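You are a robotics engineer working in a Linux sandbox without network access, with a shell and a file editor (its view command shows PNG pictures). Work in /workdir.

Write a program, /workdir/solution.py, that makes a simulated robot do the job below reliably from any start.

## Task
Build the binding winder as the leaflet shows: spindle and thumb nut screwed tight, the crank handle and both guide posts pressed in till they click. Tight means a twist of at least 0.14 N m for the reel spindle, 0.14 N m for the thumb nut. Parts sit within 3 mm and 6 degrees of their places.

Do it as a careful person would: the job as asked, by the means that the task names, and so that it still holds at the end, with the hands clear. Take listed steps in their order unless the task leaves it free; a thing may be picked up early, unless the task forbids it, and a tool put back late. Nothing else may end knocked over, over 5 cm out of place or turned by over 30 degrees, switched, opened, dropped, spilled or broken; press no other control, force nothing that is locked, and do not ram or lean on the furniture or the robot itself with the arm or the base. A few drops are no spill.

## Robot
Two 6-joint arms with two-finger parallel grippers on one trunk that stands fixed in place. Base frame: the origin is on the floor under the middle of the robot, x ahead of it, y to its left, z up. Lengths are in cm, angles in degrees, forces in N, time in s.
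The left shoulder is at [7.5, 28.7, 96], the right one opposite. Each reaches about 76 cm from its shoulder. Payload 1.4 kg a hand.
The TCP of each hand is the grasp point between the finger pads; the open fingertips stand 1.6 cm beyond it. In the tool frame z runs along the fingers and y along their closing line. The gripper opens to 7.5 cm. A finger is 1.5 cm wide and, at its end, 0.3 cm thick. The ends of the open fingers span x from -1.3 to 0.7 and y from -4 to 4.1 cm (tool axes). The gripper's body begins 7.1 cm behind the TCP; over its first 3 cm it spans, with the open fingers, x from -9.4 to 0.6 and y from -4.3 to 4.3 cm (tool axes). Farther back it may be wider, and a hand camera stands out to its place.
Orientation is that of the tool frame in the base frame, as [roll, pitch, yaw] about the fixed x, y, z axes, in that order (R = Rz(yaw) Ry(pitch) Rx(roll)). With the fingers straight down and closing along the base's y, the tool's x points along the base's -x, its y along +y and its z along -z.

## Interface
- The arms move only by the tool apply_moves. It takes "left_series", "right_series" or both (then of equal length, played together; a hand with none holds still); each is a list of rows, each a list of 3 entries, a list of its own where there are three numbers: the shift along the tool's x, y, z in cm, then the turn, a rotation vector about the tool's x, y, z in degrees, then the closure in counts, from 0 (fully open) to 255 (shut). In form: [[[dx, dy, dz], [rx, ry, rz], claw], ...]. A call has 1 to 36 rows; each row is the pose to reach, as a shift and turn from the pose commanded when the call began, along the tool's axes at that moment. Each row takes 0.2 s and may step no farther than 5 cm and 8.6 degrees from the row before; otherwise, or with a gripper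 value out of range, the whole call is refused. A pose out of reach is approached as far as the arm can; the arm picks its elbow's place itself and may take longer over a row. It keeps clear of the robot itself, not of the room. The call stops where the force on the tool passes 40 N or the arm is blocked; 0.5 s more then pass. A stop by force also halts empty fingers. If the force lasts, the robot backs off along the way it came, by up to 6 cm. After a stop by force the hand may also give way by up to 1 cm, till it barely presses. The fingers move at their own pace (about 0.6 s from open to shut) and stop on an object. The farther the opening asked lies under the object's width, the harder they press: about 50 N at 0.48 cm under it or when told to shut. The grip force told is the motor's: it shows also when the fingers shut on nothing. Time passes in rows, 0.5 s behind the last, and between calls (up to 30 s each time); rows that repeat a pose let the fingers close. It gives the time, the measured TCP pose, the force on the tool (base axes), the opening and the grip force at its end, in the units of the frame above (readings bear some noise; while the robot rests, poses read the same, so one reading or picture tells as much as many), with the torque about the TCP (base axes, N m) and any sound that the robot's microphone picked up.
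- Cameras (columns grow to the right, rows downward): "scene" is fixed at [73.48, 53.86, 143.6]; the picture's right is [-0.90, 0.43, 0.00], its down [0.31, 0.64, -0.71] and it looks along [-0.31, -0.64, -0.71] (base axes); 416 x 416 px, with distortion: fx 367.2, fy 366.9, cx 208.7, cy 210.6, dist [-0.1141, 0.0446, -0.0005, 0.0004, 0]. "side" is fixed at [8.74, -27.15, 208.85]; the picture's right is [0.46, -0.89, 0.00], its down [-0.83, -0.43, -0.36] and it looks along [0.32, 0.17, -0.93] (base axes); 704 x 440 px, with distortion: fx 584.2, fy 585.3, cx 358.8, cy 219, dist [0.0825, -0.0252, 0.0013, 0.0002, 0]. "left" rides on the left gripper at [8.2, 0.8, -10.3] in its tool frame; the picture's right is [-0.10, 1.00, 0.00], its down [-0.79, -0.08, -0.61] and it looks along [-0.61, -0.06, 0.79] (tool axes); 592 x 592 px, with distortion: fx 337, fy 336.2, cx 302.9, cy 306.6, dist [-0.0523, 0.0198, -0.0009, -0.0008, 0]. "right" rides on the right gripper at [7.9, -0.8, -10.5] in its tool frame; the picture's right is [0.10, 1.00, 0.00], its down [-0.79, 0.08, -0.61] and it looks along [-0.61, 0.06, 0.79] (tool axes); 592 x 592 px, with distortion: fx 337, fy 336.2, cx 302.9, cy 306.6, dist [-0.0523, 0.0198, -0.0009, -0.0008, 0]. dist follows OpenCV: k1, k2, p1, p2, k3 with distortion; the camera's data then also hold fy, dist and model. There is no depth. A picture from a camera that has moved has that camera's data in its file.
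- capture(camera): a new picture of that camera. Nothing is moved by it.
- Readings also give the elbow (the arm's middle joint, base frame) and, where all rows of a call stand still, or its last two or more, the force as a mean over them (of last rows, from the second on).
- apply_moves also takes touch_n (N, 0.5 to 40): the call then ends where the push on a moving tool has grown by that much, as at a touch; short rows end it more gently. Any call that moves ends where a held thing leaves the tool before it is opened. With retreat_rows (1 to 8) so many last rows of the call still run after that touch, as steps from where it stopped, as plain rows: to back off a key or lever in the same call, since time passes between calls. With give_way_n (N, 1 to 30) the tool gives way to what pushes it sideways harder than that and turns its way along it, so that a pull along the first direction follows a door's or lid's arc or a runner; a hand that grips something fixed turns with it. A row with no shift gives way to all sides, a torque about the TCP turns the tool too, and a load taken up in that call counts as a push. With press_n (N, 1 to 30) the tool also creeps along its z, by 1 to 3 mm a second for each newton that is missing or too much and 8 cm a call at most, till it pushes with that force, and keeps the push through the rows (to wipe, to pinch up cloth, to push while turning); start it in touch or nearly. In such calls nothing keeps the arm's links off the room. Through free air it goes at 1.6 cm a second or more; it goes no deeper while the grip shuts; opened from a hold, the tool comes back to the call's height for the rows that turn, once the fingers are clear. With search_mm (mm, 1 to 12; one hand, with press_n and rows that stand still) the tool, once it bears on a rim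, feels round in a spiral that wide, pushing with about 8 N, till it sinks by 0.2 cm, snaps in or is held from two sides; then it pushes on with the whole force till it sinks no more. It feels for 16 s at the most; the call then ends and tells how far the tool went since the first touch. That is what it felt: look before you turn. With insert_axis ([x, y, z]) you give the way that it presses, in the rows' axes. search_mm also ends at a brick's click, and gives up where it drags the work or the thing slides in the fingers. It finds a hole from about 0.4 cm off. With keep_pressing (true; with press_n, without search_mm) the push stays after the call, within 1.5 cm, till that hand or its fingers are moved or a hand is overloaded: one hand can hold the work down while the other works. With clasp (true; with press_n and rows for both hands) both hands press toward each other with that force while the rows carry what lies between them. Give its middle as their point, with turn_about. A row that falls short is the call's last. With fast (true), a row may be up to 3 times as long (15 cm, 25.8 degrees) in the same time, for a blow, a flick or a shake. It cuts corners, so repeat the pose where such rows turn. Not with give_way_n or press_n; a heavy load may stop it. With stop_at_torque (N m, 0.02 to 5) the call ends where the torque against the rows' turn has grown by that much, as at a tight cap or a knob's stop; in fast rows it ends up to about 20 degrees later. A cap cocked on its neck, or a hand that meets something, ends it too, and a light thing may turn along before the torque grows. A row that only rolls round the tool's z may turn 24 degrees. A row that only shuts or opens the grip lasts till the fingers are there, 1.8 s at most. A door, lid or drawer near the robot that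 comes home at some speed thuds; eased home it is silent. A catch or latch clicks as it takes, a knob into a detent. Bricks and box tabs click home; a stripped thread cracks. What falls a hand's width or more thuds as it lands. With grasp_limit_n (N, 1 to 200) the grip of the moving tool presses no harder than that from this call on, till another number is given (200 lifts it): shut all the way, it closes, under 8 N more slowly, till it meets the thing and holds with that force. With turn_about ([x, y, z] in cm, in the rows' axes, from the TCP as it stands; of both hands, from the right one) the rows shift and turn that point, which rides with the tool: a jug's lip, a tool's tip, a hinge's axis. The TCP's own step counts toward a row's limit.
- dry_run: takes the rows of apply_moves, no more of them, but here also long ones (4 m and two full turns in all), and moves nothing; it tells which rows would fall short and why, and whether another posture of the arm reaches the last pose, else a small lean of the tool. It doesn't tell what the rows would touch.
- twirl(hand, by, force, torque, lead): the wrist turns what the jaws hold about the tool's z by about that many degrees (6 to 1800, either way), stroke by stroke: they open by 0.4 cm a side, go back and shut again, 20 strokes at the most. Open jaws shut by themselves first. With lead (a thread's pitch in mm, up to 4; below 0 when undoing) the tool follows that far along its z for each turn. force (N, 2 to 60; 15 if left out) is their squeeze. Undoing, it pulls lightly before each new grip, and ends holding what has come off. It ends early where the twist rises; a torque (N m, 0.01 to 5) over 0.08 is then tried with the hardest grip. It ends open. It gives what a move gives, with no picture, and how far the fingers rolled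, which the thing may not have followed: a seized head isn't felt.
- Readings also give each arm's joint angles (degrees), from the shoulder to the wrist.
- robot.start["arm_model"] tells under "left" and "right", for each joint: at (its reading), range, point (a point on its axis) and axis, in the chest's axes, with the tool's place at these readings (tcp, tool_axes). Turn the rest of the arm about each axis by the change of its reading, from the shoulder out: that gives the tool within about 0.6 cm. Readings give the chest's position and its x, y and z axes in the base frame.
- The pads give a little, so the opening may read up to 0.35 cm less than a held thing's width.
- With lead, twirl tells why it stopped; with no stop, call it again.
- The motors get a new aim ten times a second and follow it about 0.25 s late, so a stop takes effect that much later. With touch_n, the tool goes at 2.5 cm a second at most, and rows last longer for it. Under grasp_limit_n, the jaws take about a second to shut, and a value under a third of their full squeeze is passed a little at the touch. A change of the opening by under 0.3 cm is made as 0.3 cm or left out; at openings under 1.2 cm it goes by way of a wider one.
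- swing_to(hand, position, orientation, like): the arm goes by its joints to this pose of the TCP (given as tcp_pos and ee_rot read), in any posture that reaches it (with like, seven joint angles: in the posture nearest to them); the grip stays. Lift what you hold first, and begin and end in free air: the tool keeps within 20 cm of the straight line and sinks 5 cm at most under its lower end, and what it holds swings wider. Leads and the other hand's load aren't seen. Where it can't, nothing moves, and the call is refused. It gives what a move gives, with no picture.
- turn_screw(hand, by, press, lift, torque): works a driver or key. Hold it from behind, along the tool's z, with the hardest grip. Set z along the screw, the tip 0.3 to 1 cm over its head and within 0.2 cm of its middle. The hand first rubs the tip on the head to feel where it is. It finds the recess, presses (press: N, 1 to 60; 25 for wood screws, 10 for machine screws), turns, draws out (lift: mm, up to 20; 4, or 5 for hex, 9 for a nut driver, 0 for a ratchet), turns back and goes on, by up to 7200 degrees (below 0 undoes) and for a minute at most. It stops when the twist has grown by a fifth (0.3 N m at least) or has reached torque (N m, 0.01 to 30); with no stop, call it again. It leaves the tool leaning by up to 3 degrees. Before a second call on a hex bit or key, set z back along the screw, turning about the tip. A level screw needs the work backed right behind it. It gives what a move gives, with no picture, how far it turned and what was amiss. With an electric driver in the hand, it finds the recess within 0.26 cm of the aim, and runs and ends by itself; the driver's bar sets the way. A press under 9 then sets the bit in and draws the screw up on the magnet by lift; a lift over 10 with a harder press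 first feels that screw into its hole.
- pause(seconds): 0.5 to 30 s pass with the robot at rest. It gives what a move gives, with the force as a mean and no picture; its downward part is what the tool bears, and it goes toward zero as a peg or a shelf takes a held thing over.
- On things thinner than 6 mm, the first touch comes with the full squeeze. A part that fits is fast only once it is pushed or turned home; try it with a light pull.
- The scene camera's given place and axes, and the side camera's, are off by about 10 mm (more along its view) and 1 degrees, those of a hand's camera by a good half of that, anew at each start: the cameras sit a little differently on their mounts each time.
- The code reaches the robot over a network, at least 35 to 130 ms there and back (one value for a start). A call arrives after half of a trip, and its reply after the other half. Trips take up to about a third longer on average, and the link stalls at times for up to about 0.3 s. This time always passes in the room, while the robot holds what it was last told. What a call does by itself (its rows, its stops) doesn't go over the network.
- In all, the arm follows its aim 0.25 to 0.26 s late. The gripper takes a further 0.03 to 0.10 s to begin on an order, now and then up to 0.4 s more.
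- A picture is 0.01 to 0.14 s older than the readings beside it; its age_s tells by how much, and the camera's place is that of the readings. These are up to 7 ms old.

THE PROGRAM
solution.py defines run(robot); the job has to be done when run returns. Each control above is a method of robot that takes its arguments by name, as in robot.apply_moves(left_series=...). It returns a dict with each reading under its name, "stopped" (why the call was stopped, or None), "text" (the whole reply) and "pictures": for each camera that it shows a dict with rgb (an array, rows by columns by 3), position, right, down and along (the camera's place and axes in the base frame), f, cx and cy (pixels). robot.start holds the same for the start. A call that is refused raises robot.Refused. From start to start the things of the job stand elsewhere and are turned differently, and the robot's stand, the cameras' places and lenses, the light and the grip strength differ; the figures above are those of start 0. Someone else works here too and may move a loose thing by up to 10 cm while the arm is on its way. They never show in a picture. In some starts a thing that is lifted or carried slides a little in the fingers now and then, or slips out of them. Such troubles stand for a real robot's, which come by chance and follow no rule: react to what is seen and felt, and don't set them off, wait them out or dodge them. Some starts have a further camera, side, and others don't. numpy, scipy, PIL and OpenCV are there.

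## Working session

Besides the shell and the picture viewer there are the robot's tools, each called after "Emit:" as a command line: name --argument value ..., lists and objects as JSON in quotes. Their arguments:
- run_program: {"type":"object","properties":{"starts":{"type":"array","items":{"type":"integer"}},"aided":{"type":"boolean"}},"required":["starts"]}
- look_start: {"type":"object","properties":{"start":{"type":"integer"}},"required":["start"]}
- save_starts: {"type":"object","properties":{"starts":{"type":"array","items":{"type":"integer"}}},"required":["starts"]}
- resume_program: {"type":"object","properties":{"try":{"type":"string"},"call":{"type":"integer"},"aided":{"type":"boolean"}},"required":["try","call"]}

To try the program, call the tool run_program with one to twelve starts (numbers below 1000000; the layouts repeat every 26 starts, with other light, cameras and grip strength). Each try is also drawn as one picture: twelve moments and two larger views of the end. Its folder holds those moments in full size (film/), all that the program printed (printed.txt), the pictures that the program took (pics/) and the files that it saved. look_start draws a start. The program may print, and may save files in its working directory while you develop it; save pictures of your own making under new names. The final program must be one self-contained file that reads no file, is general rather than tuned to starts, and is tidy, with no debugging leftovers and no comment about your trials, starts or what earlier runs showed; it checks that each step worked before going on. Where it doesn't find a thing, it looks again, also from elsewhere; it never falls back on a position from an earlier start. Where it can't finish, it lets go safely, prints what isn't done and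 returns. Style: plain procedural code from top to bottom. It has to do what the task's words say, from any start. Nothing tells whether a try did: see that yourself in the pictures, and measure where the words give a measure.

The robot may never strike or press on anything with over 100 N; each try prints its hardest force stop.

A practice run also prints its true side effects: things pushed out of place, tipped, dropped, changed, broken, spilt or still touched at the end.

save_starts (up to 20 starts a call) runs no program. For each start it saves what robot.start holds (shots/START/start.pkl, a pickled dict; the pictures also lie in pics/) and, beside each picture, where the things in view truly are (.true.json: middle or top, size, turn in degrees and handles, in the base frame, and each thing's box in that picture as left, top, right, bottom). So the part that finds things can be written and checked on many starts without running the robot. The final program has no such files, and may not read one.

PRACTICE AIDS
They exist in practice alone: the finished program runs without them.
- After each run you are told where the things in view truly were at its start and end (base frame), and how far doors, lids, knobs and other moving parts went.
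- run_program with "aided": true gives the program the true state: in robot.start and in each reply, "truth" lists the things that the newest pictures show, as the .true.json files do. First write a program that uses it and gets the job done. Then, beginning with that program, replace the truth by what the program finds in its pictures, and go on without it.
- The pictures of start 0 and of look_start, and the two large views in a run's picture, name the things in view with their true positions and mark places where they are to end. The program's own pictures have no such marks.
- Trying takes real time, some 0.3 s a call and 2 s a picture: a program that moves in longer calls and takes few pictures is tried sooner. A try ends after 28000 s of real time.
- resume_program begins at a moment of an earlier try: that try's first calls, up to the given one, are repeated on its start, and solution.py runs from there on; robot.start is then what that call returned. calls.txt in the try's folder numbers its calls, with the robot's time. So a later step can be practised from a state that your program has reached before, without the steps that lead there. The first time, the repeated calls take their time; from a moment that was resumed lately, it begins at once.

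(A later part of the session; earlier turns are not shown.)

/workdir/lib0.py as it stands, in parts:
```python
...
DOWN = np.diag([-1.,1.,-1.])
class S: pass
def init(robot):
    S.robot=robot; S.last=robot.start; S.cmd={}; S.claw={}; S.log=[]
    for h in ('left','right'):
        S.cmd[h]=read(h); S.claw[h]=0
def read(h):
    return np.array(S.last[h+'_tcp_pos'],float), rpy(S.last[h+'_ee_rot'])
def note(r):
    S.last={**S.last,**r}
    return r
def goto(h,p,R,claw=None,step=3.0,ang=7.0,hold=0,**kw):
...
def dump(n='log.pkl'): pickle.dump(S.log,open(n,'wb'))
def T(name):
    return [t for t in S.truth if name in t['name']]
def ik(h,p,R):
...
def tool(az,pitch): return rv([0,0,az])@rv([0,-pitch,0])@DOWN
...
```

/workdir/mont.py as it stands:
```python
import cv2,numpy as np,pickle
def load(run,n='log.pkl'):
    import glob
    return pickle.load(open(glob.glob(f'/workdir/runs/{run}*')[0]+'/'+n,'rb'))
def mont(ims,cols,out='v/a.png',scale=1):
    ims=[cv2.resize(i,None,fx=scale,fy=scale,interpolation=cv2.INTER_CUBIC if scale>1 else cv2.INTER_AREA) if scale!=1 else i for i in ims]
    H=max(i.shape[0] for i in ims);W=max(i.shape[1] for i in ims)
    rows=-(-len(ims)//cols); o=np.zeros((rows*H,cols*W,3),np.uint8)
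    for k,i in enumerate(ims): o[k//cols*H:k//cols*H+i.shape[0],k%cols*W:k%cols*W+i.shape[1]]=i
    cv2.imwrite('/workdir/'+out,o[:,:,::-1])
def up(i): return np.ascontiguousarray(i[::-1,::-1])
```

View /workdir/v/a.png

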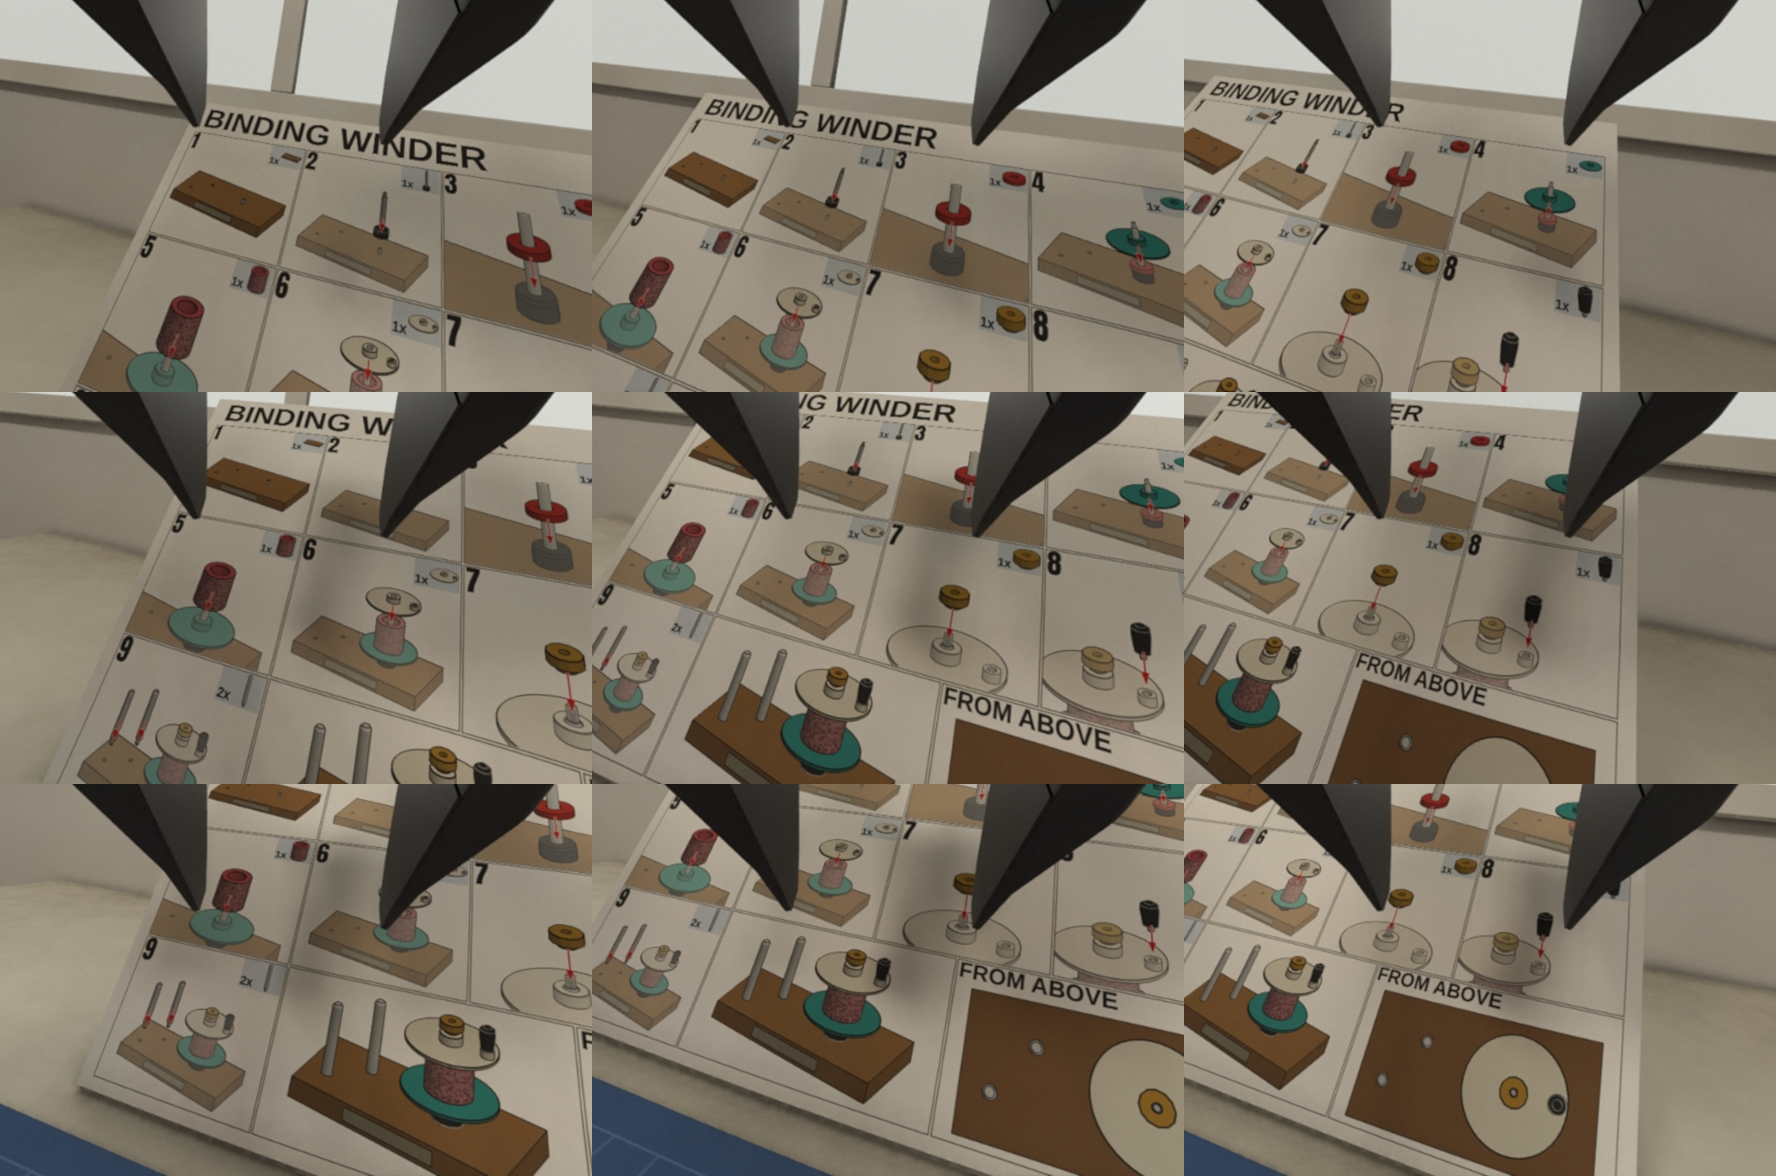

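```bash
cd /workdir; python3 -c "
from mont import *
L=load('005')
mont([up(L[i]['pic']['rgb'])[200:,] for i in (9,10,11,12,13,14,15,16,17,18,19)],3)
"
```

```text
(no output)
```

View /workdir/v/a.png

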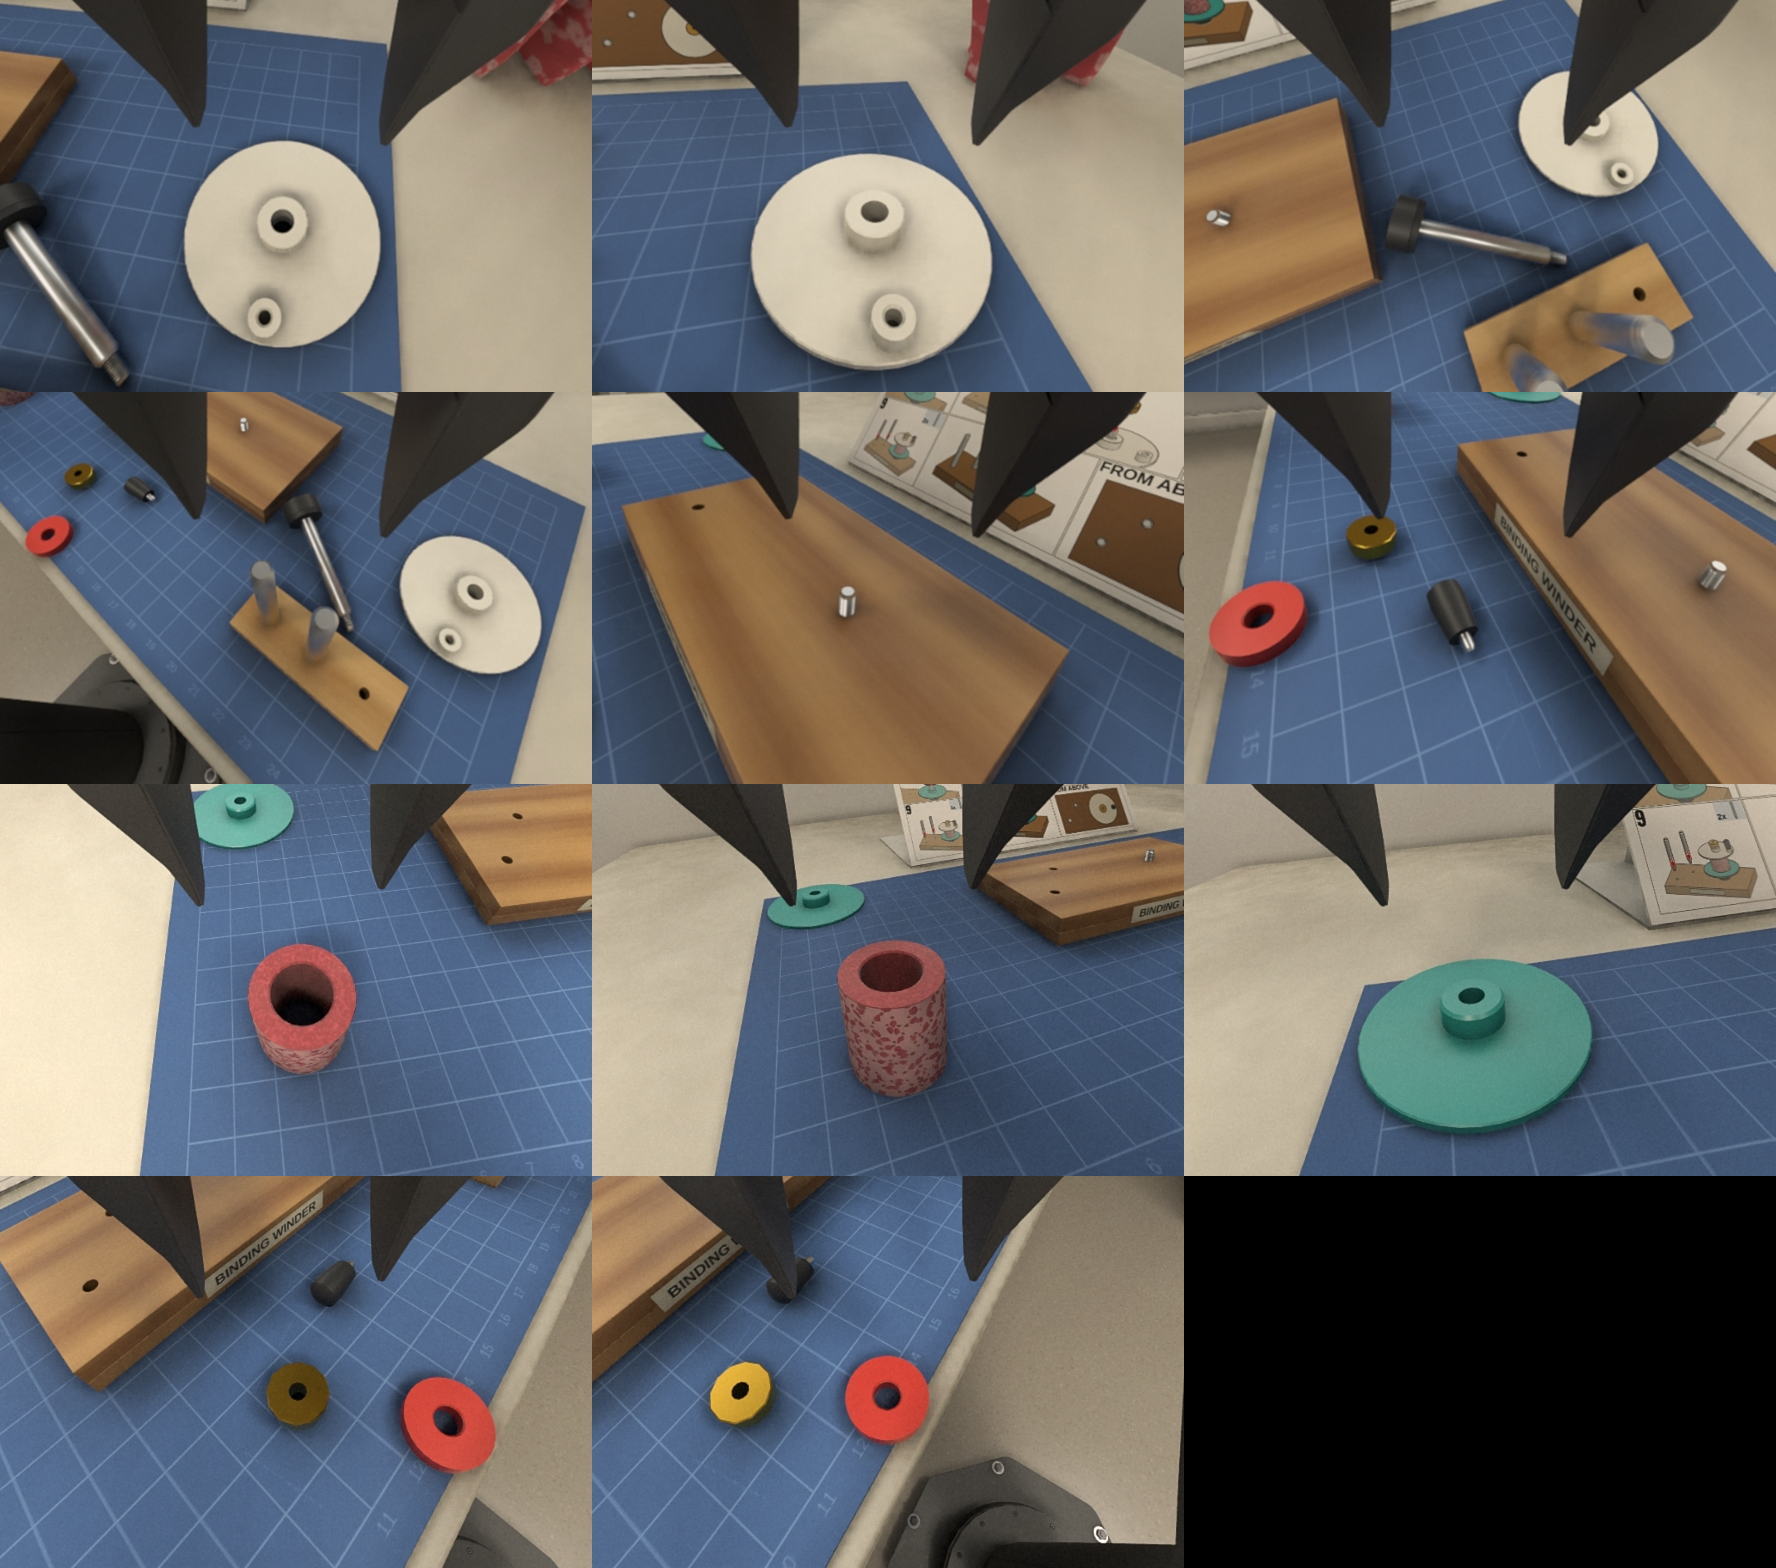

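```bash
cd /workdir; cat > vis.py <<'E'
import numpy as np, cv2
from scipy.spatial.transform import Rotation as Rot
from scipy.ndimage import map_coordinates, gaussian_filter
from scipy.optimize import least_squares
np.set_printoptions(precision=2, suppress=True, linewidth=160)
ZM=74.3
def rv(v): return Rot.from_rotvec(np.asarray(v,float), degrees=True).as_matrix()
def mkview(pic):
    U,_,Vt=np.linalg.svd(np.column_stack([pic['right'],pic['down'],pic['along']]))
    return dict(p=np.array(pic['position'],float),R=U@Vt,K=np.array([[pic['f'],0,pic['cx']],[0,pic.get('fy',pic['f']),pic['cy']],[0,0,1.]]),dist=np.array(pic.get('dist',np.zeros(5)),float),rgb=pic['rgb'])
def project(v,X):
    c=(np.asarray(X,float)-v['p'])@v['R']; z=np.maximum(c[...,2],1e-3); x=c[...,0]/z; y=c[...,1]/z
    k1,k2,p1,p2,k3=v['dist']; r2=np.minimum(x*x+y*y,2.5); g=1+r2*(k1+r2*(k2+r2*k3)); K=v['K']
    return np.stack([K[0,0]*(x*g+2*p1*x*y+p2*(r2+2*x*x))+K[0,2],K[1,1]*(y*g+p1*(r2+2*y*y)+2*p2*x*y)+K[1,2]],-1)
def rays(v,uv):
    n=cv2.undistortPointsIter(np.asarray(uv,float).reshape(-1,1,2),v['K'],v['dist'],None,None,(3,20,1e-9)).reshape(-1,2)
    return np.column_stack([n,np.ones(len(n))])
def onplane(v,uv,z):
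    d=rays(v,uv)@v['R'].T
    return v['p']+d*((z-v['p'][2])/d[:,2])[:,None]
def ortho(v,x0,x1,y0,y1,z=ZM,res=10):
    X,Y=np.meshgrid(np.arange(x1,x0,-1/res),np.arange(y1,y0,-1/res),indexing='ij')
    uv=project(v,np.stack([X,Y,np.full_like(X,z)],-1)).astype(np.float32)
    return cv2.remap(v['rgb'],uv[...,0],uv[...,1],cv2.INTER_LINEAR)
E
python3 -c "
from mont import *; from vis import *
L=load('005')
ims=[]
for i in (12,15,20):
    v=mkview(L[i]['pic']); o=ortho(v,20,66,-46,40,res=12)
    cv2.rectangle(o,(int((40-35)*12),int((66-61.7)*12)),(int((40+41)*12),int((66-24.7)*12)),(255,255,0),1)
    ims.append(o)
mont(ims,1)
"
```

```text
(no output)
```

View /workdir/v/a.png

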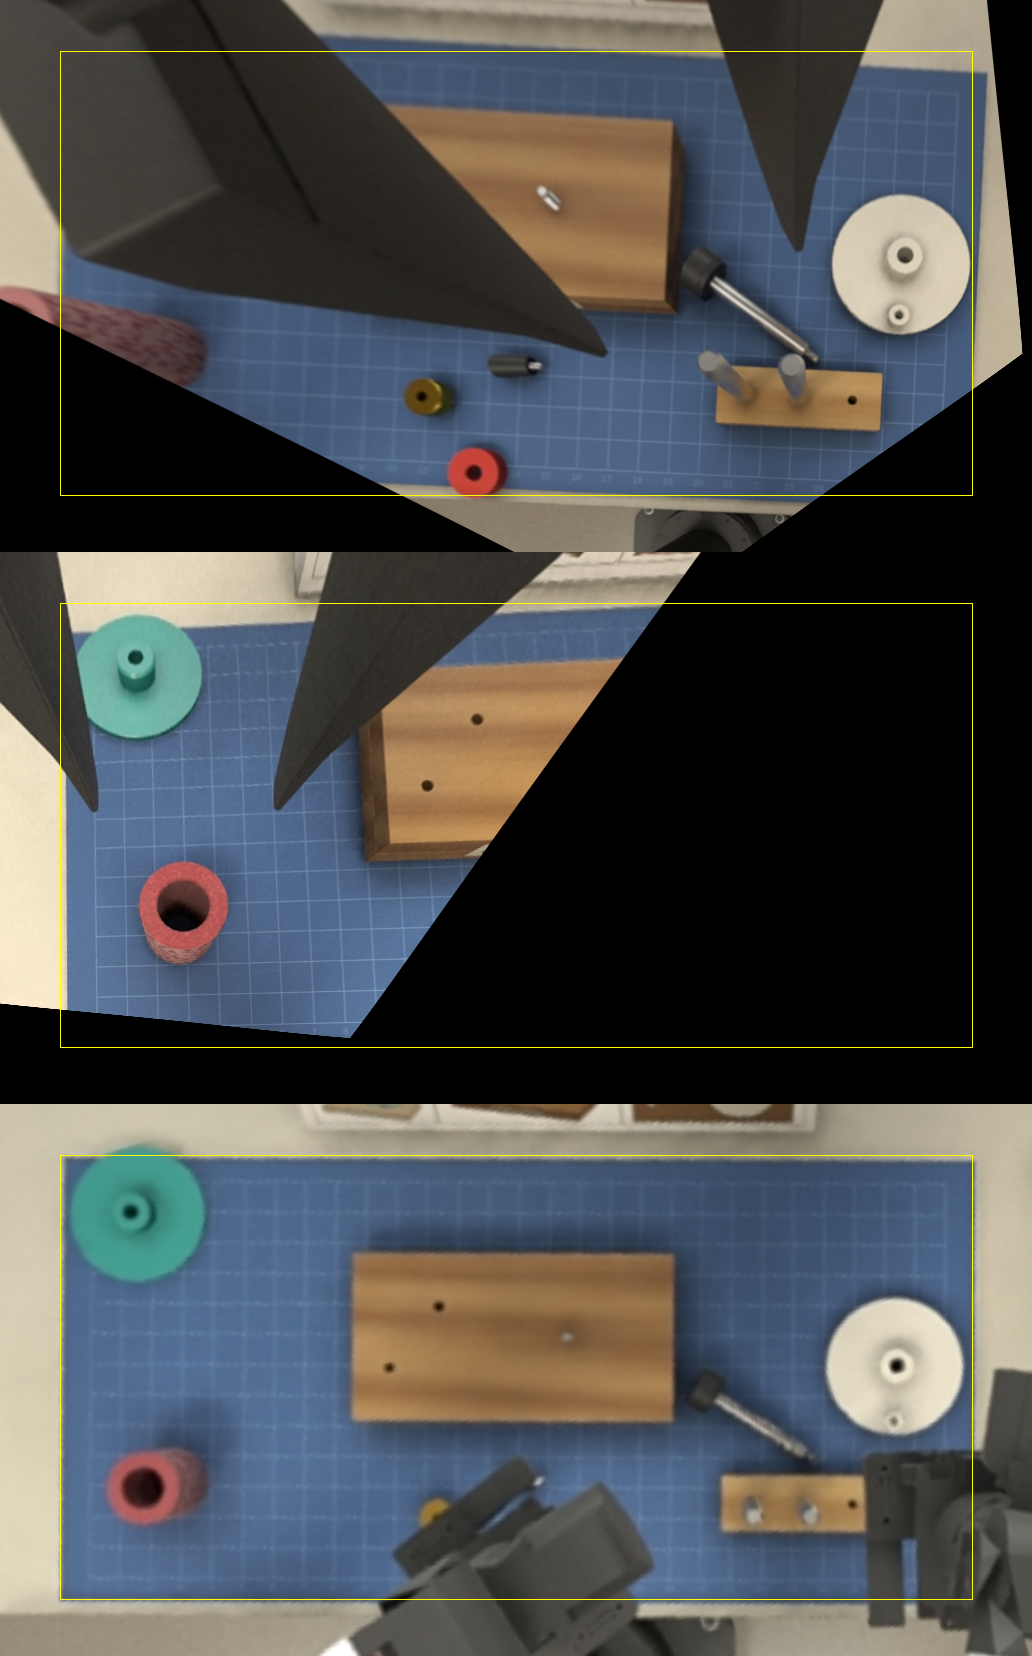

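```bash
cd /workdir; cat >> lib0.py <<'E'
def fk(h,q):
    q=np.asarray(q,float); A=rv([0,0,q[0]]); o=np.array([6,30 if h=='left' else -30,96.])
    P=[o,o+A@[2,0,0]]; ax=[np.array([0,0,1.]),A[:,1],A[:,1],A[:,1]]
    B=A@rv([0,q[1],0]); P.append(P[-1]+B@[0,0,26.4])
    B=B@rv([0,q[2]-90,0]); P.append(P[-1]+B@[24.5,0,6])
    B=B@rv([0,q[3],0]); P.append(P[-1]+B@[7.4,0,0]); ax.append(B[:,2])
    B=B@rv([0,0,q[4]]); P.append(P[-1]); ax.append(B[:,0])
    R=B@rv([q[5],0,0])@rv([0,90,0]); p=P[-1]+R@[4.4,0,16.635]
    ax=np.array(ax); J=np.vstack([np.cross(ax,p-np.array(P)).T,ax.T])
    return p,R,J
def qread(h):
    a=np.array(S.last[h+'_joint angles'])[[0,1,3,4,5,6]]; a[4]-=90; a*=[-1,1,1,1,1,-1] if h=='left' else [1,1,1,1,-1,1]
    p,R=read(h); p0,R0,J=fk(h,a)
    e=np.r_[(p-p0)/.006,Rot.from_matrix(R@R0.T).as_rotvec(degrees=True)/.035,np.zeros(6)]
    M=np.vstack([np.radians(J[:3])/.006,J[3:]/.035,np.eye(6)/.03])
    return a+np.linalg.lstsq(M,e,rcond=None)[0]
def tau(h):
    J=fk(h,qread(h))[2]; return J[:3].T@S.last[h+'_force']/100+J[3:].T@S.last[h+'_ft_torque']
def playj(h,qs,claws=None,**kw):
    p0,R0=S.cmd[h]; rows=[]
    for k,q in enumerate(qs):
        p,R,_=fk(h,q)
        if claws is not None: S.claw[h]=claws[k]
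        rows.append([(R0.T@(p-p0)).tolist(),Rot.from_matrix(R0.T@R).as_rotvec(degrees=True).tolist(),int(S.claw[h])])
    r=note(S.robot.apply_moves(**{h+'_series':rows},**kw)); S.cmd[h]=(p,R)
    if r['stopped']: print('STOP',r['stopped'])
    return r
E
cat > body.py <<'E'
def run(robot):
    init(robot); D=[]
    goto('left',[28,32,100],DOWN)
    h='right'
    for p,R in (([58,-18,90],tool(20,35)),([38,-25,92],tool(-30,5))):
        goto(h,p,R,hold=1); q=ik(h,p,R)[0]; 
        print('fk check',fk(h,q)[0]-p, np.abs(fk(h,q)[1]-R).max(), qread(h)-ik(h,*read(h))[0])
        s=np.array([1,-1,1,-1,1,1.])
        for d in [.3]*8+[.05]*6+[-.3]*14+[-.05]*4+[0,0]+[3,0,-3,0,8,0,-8,0]:
            q=q+d*s; playj(h,[q,q,q]); D.append((q,qread(h),tau(h)))
            print('%5.2f'%d,(qread(h)-D[-2][1])*s if len(D)>1 else '',(q-qread(h))*s,-tau(h)*s)
    pickle.dump(D,open('d.pkl','wb'))
E
cat lib0.py body.py > solution.py; python3 -c "
from lib0 import *
for h in ('left','right'):
  S.last=pickle.load(open('shots/0/start.pkl','rb')); q=qread(h); print(q, ik(h,*read(h))[0], fk(h,q)[0], read(h)[0])
"
```

```text
[-42.2   12.87  86.15  80.55  -0.57 -41.59] [-42.22  12.82  86.2   80.51  -0.52 -41.62] [26.08  7.62 99.79] [26.08  7.63 99.79]
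[-43.71   4.56 103.06  72.98  -0.57 -43.26] [-43.72   4.55 103.07  72.97  -0.55 -43.22] [ 22.46 -50.13  96.65] [ 22.46 -50.13  96.65]
```

Emit:
run_program --starts '[4]'

```text
start 4: the program crashed; ended at 50 s after 41 calls; force stops 0; side effects: none; picture: runs/006_start4/film.png
truly, at the start (base frame, cm): spacer ring middle [26.0, -0.4, 74.7], turned -116.0 degrees; teal reel flange middle [56.9, 28.6, 75.1], turned 18.0 degrees; pink binding roll middle [34.6, 25.5, 77.2], turned 101.0 degrees; cream reel flange middle [44.5, -34.2, 75.5], turned 178.0 degrees; reel spindle middle [39.8, -22.8, 75.5], turned -42.0 degrees; thumb nut middle [31.9, 3.3, 75.0], turned -172.0 degrees; crank handle middle [34.8, -3.6, 75.1], turned -147.0 degrees; guide post middle [33.2, -22.3, 80.3], turned -90.0 degrees; guide post middle [33.2, -26.5, 80.3], turned -90.0 degrees; post block middle [33.2, -26.5, 75.2], turned -90.0 degrees; blue class mat middle [43.2, -3.0, 74.1], turned -90.0 degrees; winder base middle [46.7, -3.0, 76.3], turned -90.0 degrees
truly, at the end (base frame, cm): spacer ring middle [26.0, -0.4, 74.7], turned -116.0 degrees; teal reel flange middle [56.9, 28.6, 75.1], turned 18.0 degrees; pink binding roll middle [34.6, 25.5, 77.2], turned 101.0 degrees; cream reel flange middle [44.5, -34.2, 75.5], turned 178.0 degrees; reel spindle middle [39.8, -22.8, 75.5], turned -42.0 degrees; thumb nut middle [31.9, 3.3, 75.0], turned -172.0 degrees; crank handle middle [34.8, -3.6, 75.1], turned -147.0 degrees; guide post middle [33.2, -22.3, 80.3], turned -90.0 degrees; guide post middle [33.2, -26.5, 80.3], turned -90.0 degrees; leaflet middle [73.7, -6.5, 87.3], turned -90.0 degrees; winder base middle [46.7, -3.0, 76.3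], turned -90.0 degrees; blue class mat middle [43.2, -3.0, 74.1], turned -90.0 degrees; post block middle [33.2, -26.5, 75.2], turned -90.0 degrees
 0.93 -1.98  1.39 -0.11 -0.05]
-0.30 [-0.41 -0.27 -0.49 -0.69 -0.23 -0.42] [-0.21 -1.44 -1.41 -0.89 -0.58 -0.47] [-0.09  1.41 -2.64  1.82 -0.05 -0.09]
-0.30 [-0.24 -0.31 -0.51 -0.41 -0.26 -0.21] [-0.28 -1.42 -1.2  -0.78 -0.61 -0.56] [-0.72  0.34 -1.55  1.27 -0.25 -0.11]
-0.30 [-0.35 -0.49 -0.5  -0.5  -0.2  -0.22] [-0.23 -1.23 -1.01 -0.58 -0.72 -0.65] [-0.73  0.41 -1.51  1.19 -0.25 -0.09]
-0.30 [-0.26 -0.22 -0.21 -0.3  -0.42 -0.55] [-0.27 -1.31 -1.1  -0.58 -0.6  -0.39] [-0.51  1.34 -2.65  1.86 -0.21 -0.12]
-0.05 [-0.03 -0.06 -0.09 -0.07 -0.   -0.01] [-0.29 -1.3  -1.05 -0.56 -0.65 -0.43] [-0.48  0.88 -2.12  1.58 -0.21 -0.15]
-0.05 [-0.01 -0.03 -0.07 -0.02 -0.   -0.  ] [-0.33 -1.33 -1.04 -0.59 -0.7  -0.47] [-0.27  1.24 -2.43  1.7  -0.12 -0.08]
-0.05 [-0.14 -0.08 -0.03 -0.03 -0.   -0.11] [-0.23 -1.3  -1.05 -0.61 -0.75 -0.42] [-0.5   0.27 -1.69  1.45 -0.17 -0.07]
-0.05 [-0.    0.   -0.01  0.   -0.   -0.  ] [-0.28 -1.35 -1.09 -0.66 -0.79 -0.47] [ 0.01  0.77 -2.02  1.53 -0.02 -0.06]
 0.00 [-0.01 -0.01 -0.01  0.01 -0.   -0.  ] [-0.27 -1.34 -1.08 -0.67 -0.79 -0.46] [-0.42  0.67 -1.87  1.45 -0.18 -0.07]
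 0.00 [-0.01 -0.03 -0.05 -0.03 -0.   -0.  ] [-0.26 -1.31 -1.03 -0.64 -0.79 -0.46] [-0.14  0.63 -1.67  1.28 -0.1  -0.14]
 3.00 [2.52 0.14 0.69 0.91 1.71 1.83] [0.22 1.55 1.28 1.45 0.5  0.72] [-0.04 -0.3   1.6  -1.34  0.05  0.07]
 0.00 [ 0.01 -0.    0.74  0.79 -0.02  0.1 ] [0.21 1.56 0.54 0.66 0.52 0.62] [ 0.09 -0.54  1.76 -1.36  0.09  0.05]
-3.00 [-2.78 -0.14 -1.18 -1.23 -1.99 -1.99] [-0.01 -1.3  -1.28 -1.11 -0.49 -0.39] [-0.38  1.23 -2.41  1.67 -0.16 -0.12]
 0.00 [ 0.02 -0.04 -0.07 -0.11  0.01 -0.03] [-0.02 -1.26 -1.21 -0.99 -0.5  -0.36] [-0.24  1.09 -2.41  1.73 -0.12 -0.13]
Traceback (most recent call last):
  File "solution.py", line 100, in run
    q=q+d*s; playj(h,[q,q,q]); D.append((q,qread(h),tau(h)))
             ~~~~~^^^^^^^^^^^
  File "solution.py", line 88, in playj
    r=note(S.robot.apply_moves(**{h+'_series':rows},**kw)); S.cmd[h]=(p,R)
           ~~~~~~~~~~~~~~~~~~~^^^^^^^^^^^^^^^^^^^^^^^^^^^
Refused: row 1 steps farther than a row can; nothing moved
```

```bash
cd /workdir; cat runs/006*/printed.txt | sed 's/  */ /g' | head -48
```

```text
fk check [0. 0. 0.] 2.220446049250313e-16 [ 0.02 -0.05 0.11 -0.11 -0.04 -0.02]
 0.30 [ 0.04 -0.77 -0.45 1.17 0.53 -0.24] [-0.27 1.42 -2.6 1.82 -0.07 -0.06]
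 0.30 [ 0.22 -0.01 -0.02 0.14 0.03 0.05] [ 0.12 -0.45 -0.14 1.33 0.8 0.01] [ 0.17 0.28 -1.02 0.87 0.11 0.01]
 0.30 [ 0.2 0.02 -0.02 0.72 0.29 0.08] [ 0.22 -0.17 0.19 0.91 0.81 0.23] [ 0.15 -0.15 -0.26 0.35 0.11 0.02]
 0.30 [0.2 0.02 0.04 0.24 0.48 0.28] [0.32 0.12 0.45 0.97 0.63 0.25] [ 0.14 0.03 -0.01 0.04 0.1 0.03]
 0.30 [ 0.25 0.03 -0.03 0.32 0.43 0.25] [0.37 0.39 0.78 0.95 0.5 0.3 ] [ 0.38 -0.34 0.96 -0.72 0.17 0.08]
 0.30 [ 0.49 0.01 0.01 -0. 0.01 0.27] [0.18 0.68 1.07 1.26 0.8 0.33] [ 0.01 -0.46 0.86 -0.58 0.01 0.02]
 0.30 [0.14 0.02 0.12 0.3 0.42 0.2 ] [0.33 0.96 1.25 1.26 0.68 0.43] [ 0.5 -0.49 1.52 -1.14 0.25 0.13]
 0.30 [0.45 0.03 1.13 0.97 0.14 0.33] [0.18 1.23 0.42 0.59 0.83 0.4 ] [ 0.49 -0.26 1.45 -1.18 0.17 0.09]
 0.05 [-0. 0. -0. -0.01 0.24 -0. ] [0.24 1.27 0.47 0.65 0.65 0.45] [ 0.41 0.4 0.27 -0.4 0.18 0.08]
 0.05 [ 0.02 0.01 -0.01 -0. -0. -0.03] [0.27 1.31 0.53 0.7 0.7 0.54] [ 0.13 -0.2 0.76 -0.61 0.1 0.07]
 0.05 [ 0.15 -0. 0. 0. -0.02 0.11] [0.17 1.36 0.58 0.75 0.77 0.47] [ 0.68 0.11 0.43 -0.42 0.25 0.14]
 0.05 [-0.02 0.04 0. -0. 0.3 -0.01] [0.24 1.38 0.63 0.8 0.52 0.53] [ 0.11 0.35 0.39 -0.48 0.1 0.05]
 0.05 [ 0.01 -0. -0. 0. 0. 0. ] [0.28 1.43 0.68 0.85 0.57 0.58] [-0.12 0.21 0.29 -0.35 0.03 0.01]
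 0.05 [ 0.11 0.02 0.01 -0.01 -0.01 0.06] [0.22 1.46 0.72 0.91 0.62 0.57] [ 0.58 0.15 0.49 -0.52 0.24 0.13]
-0.30 [-0.07 -0.01 0. 0.03 -0.06 -0.04] [-0.02 1.17 0.42 0.58 0.38 0.31] [ 0.39 -0.03 0.92 -0.81 0.19 0.02]
-0.30 [-0.17 0.01 0.01 -0.04 -0.04 -0.03] [-0.15 0.86 0.11 0.32 0.12 0.04] [ 0.29 0.35 0.31 -0.42 0.09 -0. ]
-0.30 [-0.18 0.01 0.03 0.06 0. 0.01] [-0.27 0.55 -0.23 -0.04 -0.18 -0.27] [ 0.29 -0.52 1.17 -0.82 0.12 0.03]
-0.30 [-0.35 -0.04 -0.04 -0.04 -0.08 -0.02] [-0.22 0.28 -0.49 -0.3 -0.4 -0.55] [ 0.04 0.29 -0.03 -0.08 0.02 0.02]
-0.30 [-0.28 -0. 0. -0.03 -0.1 -0.49] [-0.24 -0.01 -0.79 -0.57 -0.6 -0.37] [-0.85 0.85 -1.36 0.84 -0.31 -0.08]
-0.30 [-0.24 -0.03 -0.02 -0.27 -0.32 -0.2 ] [-0.3 -0.28 -1.07 -0.6 -0.58 -0.46] [-0.31 0.93 -1.86 1.28 -0.14 -0.14]
-0.30 [-0.33 -0.01 -0.21 -0.25 -0.29 -0.32] [-0.28 -0.58 -1.15 -0.65 -0.59 -0.44] [-0.15 0.84 -1.87 1.33 -0.07 -0.07]
-0.30 [-0.23 -0.02 -0.23 -0.07 -0.4 -0.28] [-0.35 -0.85 -1.23 -0.88 -0.49 -0.46] [ 0.32 0.41 -1.2 0.92 0.05 -0. ]
-0.30 [-0.34 -0.06 -0.03 0.02 -0.09 -0.16] [-0.3 -1.1 -1.5 -1.19 -0.7 -0.6 ] [-0.73 0.75 -1.77 1.29 -0.29 -0.1 ]
-0.30 [-0.28 0.01 -0.2 -0.22 -0.49 -0.3 ] [-0.32 -1.4 -1.6 -1.28 -0.51 -0.6 ] [-0.21 0.93 -1.98 1.39 -0.11 -0.05]
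-0.30 [-0.41 -0.27 -0.49 -0.69 -0.23 -0.42] [-0.21 -1.44 -1.41 -0.89 -0.58 -0.47] [-0.09 1.41 -2.64 1.82 -0.05 -0.09]
-0.30 [-0.24 -0.31 -0.51 -0.41 -0.26 -0.21] [-0.28 -1.42 -1.2 -0.78 -0.61 -0.56] [-0.72 0.34 -1.55 1.27 -0.25 -0.11]
-0.30 [-0.35 -0.49 -0.5 -0.5 -0.2 -0.22] [-0.23 -1.23 -1.01 -0.58 -0.72 -0.65] [-0.73 0.41 -1.51 1.19 -0.25 -0.09]
-0.30 [-0.26 -0.22 -0.21 -0.3 -0.42 -0.55] [-0.27 -1.31 -1.1 -0.58 -0.6 -0.39] [-0.51 1.34 -2.65 1.86 -0.21 -0.12]
-0.05 [-0.03 -0.06 -0.09 -0.07 -0. -0.01] [-0.29 -1.3 -1.05 -0.56 -0.65 -0.43] [-0.48 0.88 -2.12 1.58 -0.21 -0.15]
-0.05 [-0.01 -0.03 -0.07 -0.02 -0. -0. ] [-0.33 -1.33 -1.04 -0.59 -0.7 -0.47] [-0.27 1.24 -2.43 1.7 -0.12 -0.08]
-0.05 [-0.14 -0.08 -0.03 -0.03 -0. -0.11] [-0.23 -1.3 -1.05 -0.61 -0.75 -0.42] [-0.5 0.27 -1.69 1.45 -0.17 -0.07]
-0.05 [-0. 0. -0.01 0. -0. -0. ] [-0.28 -1.35 -1.09 -0.66 -0.79 -0.47] [ 0.01 0.77 -2.02 1.53 -0.02 -0.06]
 0.00 [-0.01 -0.01 -0.01 0.01 -0. -0. ] [-0.27 -1.34 -1.08 -0.67 -0.79 -0.46] [-0.42 0.67 -1.87 1.45 -0.18 -0.07]
 0.00 [-0.01 -0.03 -0.05 -0.03 -0. -0. ] [-0.26 -1.31 -1.03 -0.64 -0.79 -0.46] [-0.14 0.63 -1.67 1.28 -0.1 -0.14]
 3.00 [2.52 0.14 0.69 0.91 1.71 1.83] [0.22 1.55 1.28 1.45 0.5 0.72] [-0.04 -0.3 1.6 -1.34 0.05 0.07]
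 0.00 [ 0.01 -0. 0.74 0.79 -0.02 0.1 ] [0.21 1.56 0.54 0.66 0.52 0.62] [ 0.09 -0.54 1.76 -1.36 0.09 0.05]
-3.00 [-2.78 -0.14 -1.18 -1.23 -1.99 -1.99] [-0.01 -1.3 -1.28 -1.11 -0.49 -0.39] [-0.38 1.23 -2.41 1.67 -0.16 -0.12]
 0.00 [ 0.02 -0.04 -0.07 -0.11 0.01 -0.03] [-0.02 -1.26 -1.21 -0.99 -0.5 -0.36] [-0.24 1.09 -2.41 1.73 -0.12 -0.13]
Traceback (most recent call last):
 File "solution.py", line 100, in run
 q=q+d*s; playj(h,[q,q,q]); D.append((q,qread(h),tau(h)))
 ~~~~~^^^^^^^^^^^
 File "solution.py", line 88, in playj
```

```bash
cd /workdir; cat > body.py <<'E'
def run(robot):
    init(robot); D=[]
    goto('left',[28,32,100],DOWN)
    h='right'
    for p,R in (([58,-18,88],tool(20,35)),([38,-25,90],tool(-30,5))):
        p=np.array(p,float)
        for step in (.15,.4,1.0):
          for dz in (0,0,-.5,-1,-1.5,-2):
            goto(h,p+[0,0,4],R); goto(h,p+[0,0,dz],R,step=max(step,(4-dz)/34),hold=1); q=ik(h,p+[0,0,dz],R)[0]
            print(step,dz,read(h)[0]-p-[0,0,dz],q-qread(h),S.last[h+'_force'])
        for k in range(8):
            goto(h,p+[0,0,-2.2-.2*k],R,step=.1,hold=1); q=ik(h,p+[0,0,-2.2-.2*k],R)[0]
            print('small',read(h)[0]-p-[0,0,-2.2-.2*k],q-qread(h),S.last[h+'_force'])
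E
cat lib0.py body.py > solution.py
```

```text
(no output)
```

Emit:
run_program --starts '[4]' --aided true

```text
start 4: the program ran to its end; ended at 207 s after 89 calls; force stops 0; side effects: none; picture: runs/007_start4/film.png
truly, at the start (base frame, cm): spacer ring middle [26.0, -0.4, 74.7], turned -116.0 degrees; teal reel flange middle [56.9, 28.6, 75.1], turned 18.0 degrees; pink binding roll middle [34.6, 25.5, 77.2], turned 101.0 degrees; cream reel flange middle [44.5, -34.2, 75.5], turned 178.0 degrees; reel spindle middle [39.8, -22.8, 75.5], turned -42.0 degrees; thumb nut middle [31.9, 3.3, 75.0], turned -172.0 degrees; crank handle middle [34.8, -3.6, 75.1], turned -147.0 degrees; guide post middle [33.2, -22.3, 80.3], turned -90.0 degrees; guide post middle [33.2, -26.5, 80.3], turned -90.0 degrees; post block middle [33.2, -26.5, 75.2], turned -90.0 degrees; blue class mat middle [43.2, -3.0, 74.1], turned -90.0 degrees; winder base middle [46.7, -3.0, 76.3], turned -90.0 degrees
truly, at the end (base frame, cm): spacer ring middle [26.0, -0.4, 74.7], turned -116.0 degrees; teal reel flange middle [56.9, 28.6, 75.1], turned 18.0 degrees; pink binding roll middle [34.6, 25.5, 77.2], turned 101.0 degrees; cream reel flange middle [44.5, -34.2, 75.5], turned 178.0 degrees; reel spindle middle [39.8, -22.8, 75.5], turned -42.0 degrees; thumb nut middle [31.9, 3.3, 75.0], turned -172.0 degrees; crank handle middle [34.8, -3.6, 75.1], turned -147.0 degrees; guide post middle [33.2, -22.3, 80.3], turned -90.0 degrees; guide post middle [33.2, -26.5, 80.3], turned -90.0 degrees; post block middle [33.2, -26.5, 75.2], turned -90.0 degrees; blue class mat middle [43.2, -3.0, 74.1], turned -90.0 degrees; winder base middle [46.7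, -3.0, 76.3], turned -90.0 degrees; leaflet middle [73.7, -6.5, 87.3], turned -90.0 degrees
.58] [-0.01  1.24  1.06 -0.93  0.38 -0.36] [0.7, 0.4, 1.9]
small [ 0.38 -0.03  1.6 ] [ 0.03  1.35  0.91 -0.89  0.39 -0.39] [0.3, -0.8, 2.6]
small [ 0.35 -0.02  1.58] [ 0.01  1.4   0.81 -0.86  0.39 -0.39] [1.8, 0.6, 2.1]
small [0.28 0.03 1.43] [-0.06  1.28  0.75 -0.9   0.4  -0.37] [0.0, 0.3, 2.0]
small [0.36 0.04 1.53] [-0.05  1.35  0.78 -0.79  0.39 -0.38] [-0.2, 0.1, 2.2]
small [ 0.31 -0.01  1.46] [-0.01  1.32  0.74 -0.91  0.4  -0.39] [-0.3, 1.1, 1.7]
0.15 0 [0.14 0.19 0.91] [-0.24  1.03  0.84 -0.87 -0.2   0.33] [0.3, 0.4, 2.3]
0.15 0 [0.2  0.17 0.9 ] [-0.17  0.98  0.87 -0.78 -0.24  0.26] [0.2, 0.2, 1.9]
0.15 -0.5 [0.26 0.18 0.98] [-0.17  0.93  1.15 -1.02 -0.24  0.25] [0.1, 0.2, 2.4]
0.15 -1 [0.31 0.19 0.86] [-0.18  0.69  1.18 -0.92 -0.22  0.21] [-0.1, 0.2, 1.8]
0.15 -1.5 [0.23 0.19 0.91] [-0.19  0.93  0.98 -0.94 -0.22  0.2 ] [0.8, -0.5, 1.7]
0.15 -2 [0.29 0.17 0.86] [-0.16  0.85  0.97 -0.81 -0.21  0.22] [0.5, 0.4, 2.5]
0.4 0 [0.18 0.15 0.83] [-0.14  0.73  1.03 -0.98 -0.22  0.22] [0.2, 0.1, 2.2]
0.4 0 [0.13 0.11 0.74] [-0.07  0.75  0.79 -0.8  -0.23  0.21] [0.9, 0.1, 1.7]
0.4 -0.5 [0.23 0.19 0.92] [-0.2   0.88  1.05 -0.95 -0.21  0.14] [0.5, 0.0, 1.1]
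0.4 -1 [0.27 0.14 0.84] [-0.14  0.71  1.1  -0.92 -0.17  0.23] [0.4, -0.7, 2.4]
0.4 -1.5 [0.22 0.13 0.94] [-0.14  0.99  0.97 -0.99 -0.13  0.17] [-0.3, -0.1, 1.4]
0.4 -2 [0.29 0.18 0.82] [-0.2   0.76  1.02 -0.85 -0.15  0.14] [0.5, 0.3, 2.4]
1.0 0 [0.12 0.13 0.67] [-0.16  0.49  0.95 -0.98 -0.14  0.15] [1.1, 0.6, 1.5]
1.0 0 [0.11 0.14 0.62] [-0.16  0.42  0.93 -0.96 -0.16  0.15] [-0.1, 0.3, 2.0]
1.0 -0.5 [0.12 0.13 0.73] [-0.15  0.71  0.83 -0.91 -0.14  0.15] [1.5, 1.1, 1.3]
1.0 -1 [0.13 0.14 1.01] [-0.16  1.06  1.03 -1.26 -0.14  0.11] [-0.1, 0.6, 2.5]
1.0 -1.5 [0.12 0.14 0.83] [-0.16  0.91  0.81 -0.99 -0.15  0.15] [0.2, -0.2, 1.3]
1.0 -2 [0.28 0.11 0.83] [-0.08  0.72  1.07 -0.96 -0.14  0.14] [0.5, 0.2, 1.8]
small [0.34 0.12 0.91] [-0.09  0.79  1.19 -1.   -0.15  0.15] [0.5, 1.1, 1.4]
small [0.26 0.1  0.9 ] [-0.07  0.9   0.99 -0.99 -0.14  0.15] [0.6, 0.0, 2.3]
small [0.33 0.11 0.91] [-0.08  0.86  1.09 -0.96 -0.14  0.15] [0.6, 0.2, 1.7]
small [0.29 0.16 0.91] [-0.17  0.96  0.96 -0.89 -0.13  0.11] [-0.3, 1.0, 2.2]
small [0.3  0.12 0.85] [-0.1   0.84  0.99 -0.91 -0.12  0.14] [0.0, 0.3, 1.3]
small [0.28 0.16 0.93] [-0.16  0.98  0.97 -0.98 -0.15  0.12] [0.1, 0.6, 1.2]
small [0.28 0.12 0.81] [-0.1   0.9   0.82 -0.76 -0.15  0.14] [-0.2, -0.8, 1.9]
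small [0.31 0.13 0.83] [-0.12  0.88  0.89 -0.8  -0.13  0.14] [0.1, -0.3, 1.2]
```

```bash
cd /workdir; cat runs/007*/printed.txt | sed 's/  */ /g' | head -30
```

```text
0.15 0 [0.26 0.05 1.57] [-0.1 1.16 1.23 -1.22 0.51 -0.58] [-0.2, 0.5, 1.3]
0.15 0 [0.21 0.01 1.42] [-0.08 1.12 1.02 -1.09 0.52 -0.56] [1.4, 0.3, 2.2]
0.15 -0.5 [0.23 0.04 1.52] [-0.1 1.23 1.02 -1.12 0.51 -0.57] [0.5, -0.4, 2.3]
0.15 -1 [0.26 0.03 1.51] [-0.09 1.22 1.03 -1.1 0.51 -0.57] [1.1, 1.2, 2.0]
0.15 -1.5 [0.29 0.05 1.42] [-0.1 1.19 0.82 -0.77 0.48 -0.48] [0.9, 0.3, 2.7]
0.15 -2 [ 0.21 -0.01 1.48] [-0.04 1.46 0.52 -0.79 0.44 -0.49] [-0.6, -0.4, 1.5]
0.4 0 [ 0.16 -0.03 0.81] [-0.03 0.5 0.86 -0.87 0.44 -0.47] [1.6, 1.1, 1.5]
0.4 0 [ 0.12 -0.02 0.81] [-0.05 0.53 0.82 -0.91 0.44 -0.47] [2.6, 0.4, 0.8]
0.4 -0.5 [ 0.21 -0.04 1.06] [-0.01 0.8 0.82 -0.84 0.43 -0.47] [1.8, 1.1, 1.4]
0.4 -1 [0.09 0.04 1.17] [-0.11 1.13 0.51 -0.82 0.4 -0.47] [0.4, 0.3, 2.6]
0.4 -1.5 [0.29 0. 1.52] [-0.03 1.36 0.73 -0.75 0.42 -0.46] [-0.1, 0.9, 2.2]
0.4 -2 [ 0.32 -0.01 1.49] [-0.01 1.22 0.96 -0.98 0.41 -0.45] [0.3, 0.3, 2.5]
1.0 0 [ 0.12 -0.05 0.67] [-0.01 0.27 1.05 -1.16 0.39 -0.39] [2.2, 1.6, 0.2]
1.0 0 [-0.03 -0.03 0.4 ] [-0.07 0.3 0.45 -0.78 0.4 -0.37] [3.7, 0.2, 1.8]
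1.0 -0.5 [0.15 0. 0.87] [-0.06 0.61 0.79 -0.85 0.41 -0.39] [1.8, 0.5, 1.5]
1.0 -1 [ 0.13 -0.06 1.03] [ 0. 0.9 0.64 -0.89 0.39 -0.37] [1.6, 0.6, 2.4]
1.0 -1.5 [0.23 0.01 1.36] [-0.06 1.19 0.75 -0.87 0.41 -0.37] [0.1, 0.0, 2.4]
1.0 -2 [ 0.22 -0.06 1.56] [ 0.02 1.48 0.69 -1.01 0.4 -0.38] [0.3, 0.3, 1.8]
small [0.26 0. 1.45] [-0.03 1.25 0.87 -1.05 0.41 -0.4 ] [-0.4, 1.0, 1.8]
small [0.37 0. 1.59] [-0.01 1.34 0.89 -0.85 0.4 -0.36] [-0.5, 0.1, 2.4]
small [0.41 0.01 1.58] [-0.01 1.24 1.06 -0.93 0.38 -0.36] [0.7, 0.4, 1.9]
small [ 0.38 -0.03 1.6 ] [ 0.03 1.35 0.91 -0.89 0.39 -0.39] [0.3, -0.8, 2.6]
small [ 0.35 -0.02 1.58] [ 0.01 1.4 0.81 -0.86 0.39 -0.39] [1.8, 0.6, 2.1]
small [0.28 0.03 1.43] [-0.06 1.28 0.75 -0.9 0.4 -0.37] [0.0, 0.3, 2.0]
small [0.36 0.04 1.53] [-0.05 1.35 0.78 -0.79 0.39 -0.38] [-0.2, 0.1, 2.2]
small [ 0.31 -0.01 1.46] [-0.01 1.32 0.74 -0.91 0.4 -0.39] [-0.3, 1.1, 1.7]
0.15 0 [0.14 0.19 0.91] [-0.24 1.03 0.84 -0.87 -0.2 0.33] [0.3, 0.4, 2.3]
0.15 0 [0.2 0.17 0.9 ] [-0.17 0.98 0.87 -0.78 -0.24 0.26] [0.2, 0.2, 1.9]
0.15 -0.5 [0.26 0.18 0.98] [-0.17 0.93 1.15 -1.02 -0.24 0.25] [0.1, 0.2, 2.4]
0.15 -1 [0.31 0.19 0.86] [-0.18 0.69 1.18 -0.92 -0.22 0.21] [-0.1, 0.2, 1.8]
```

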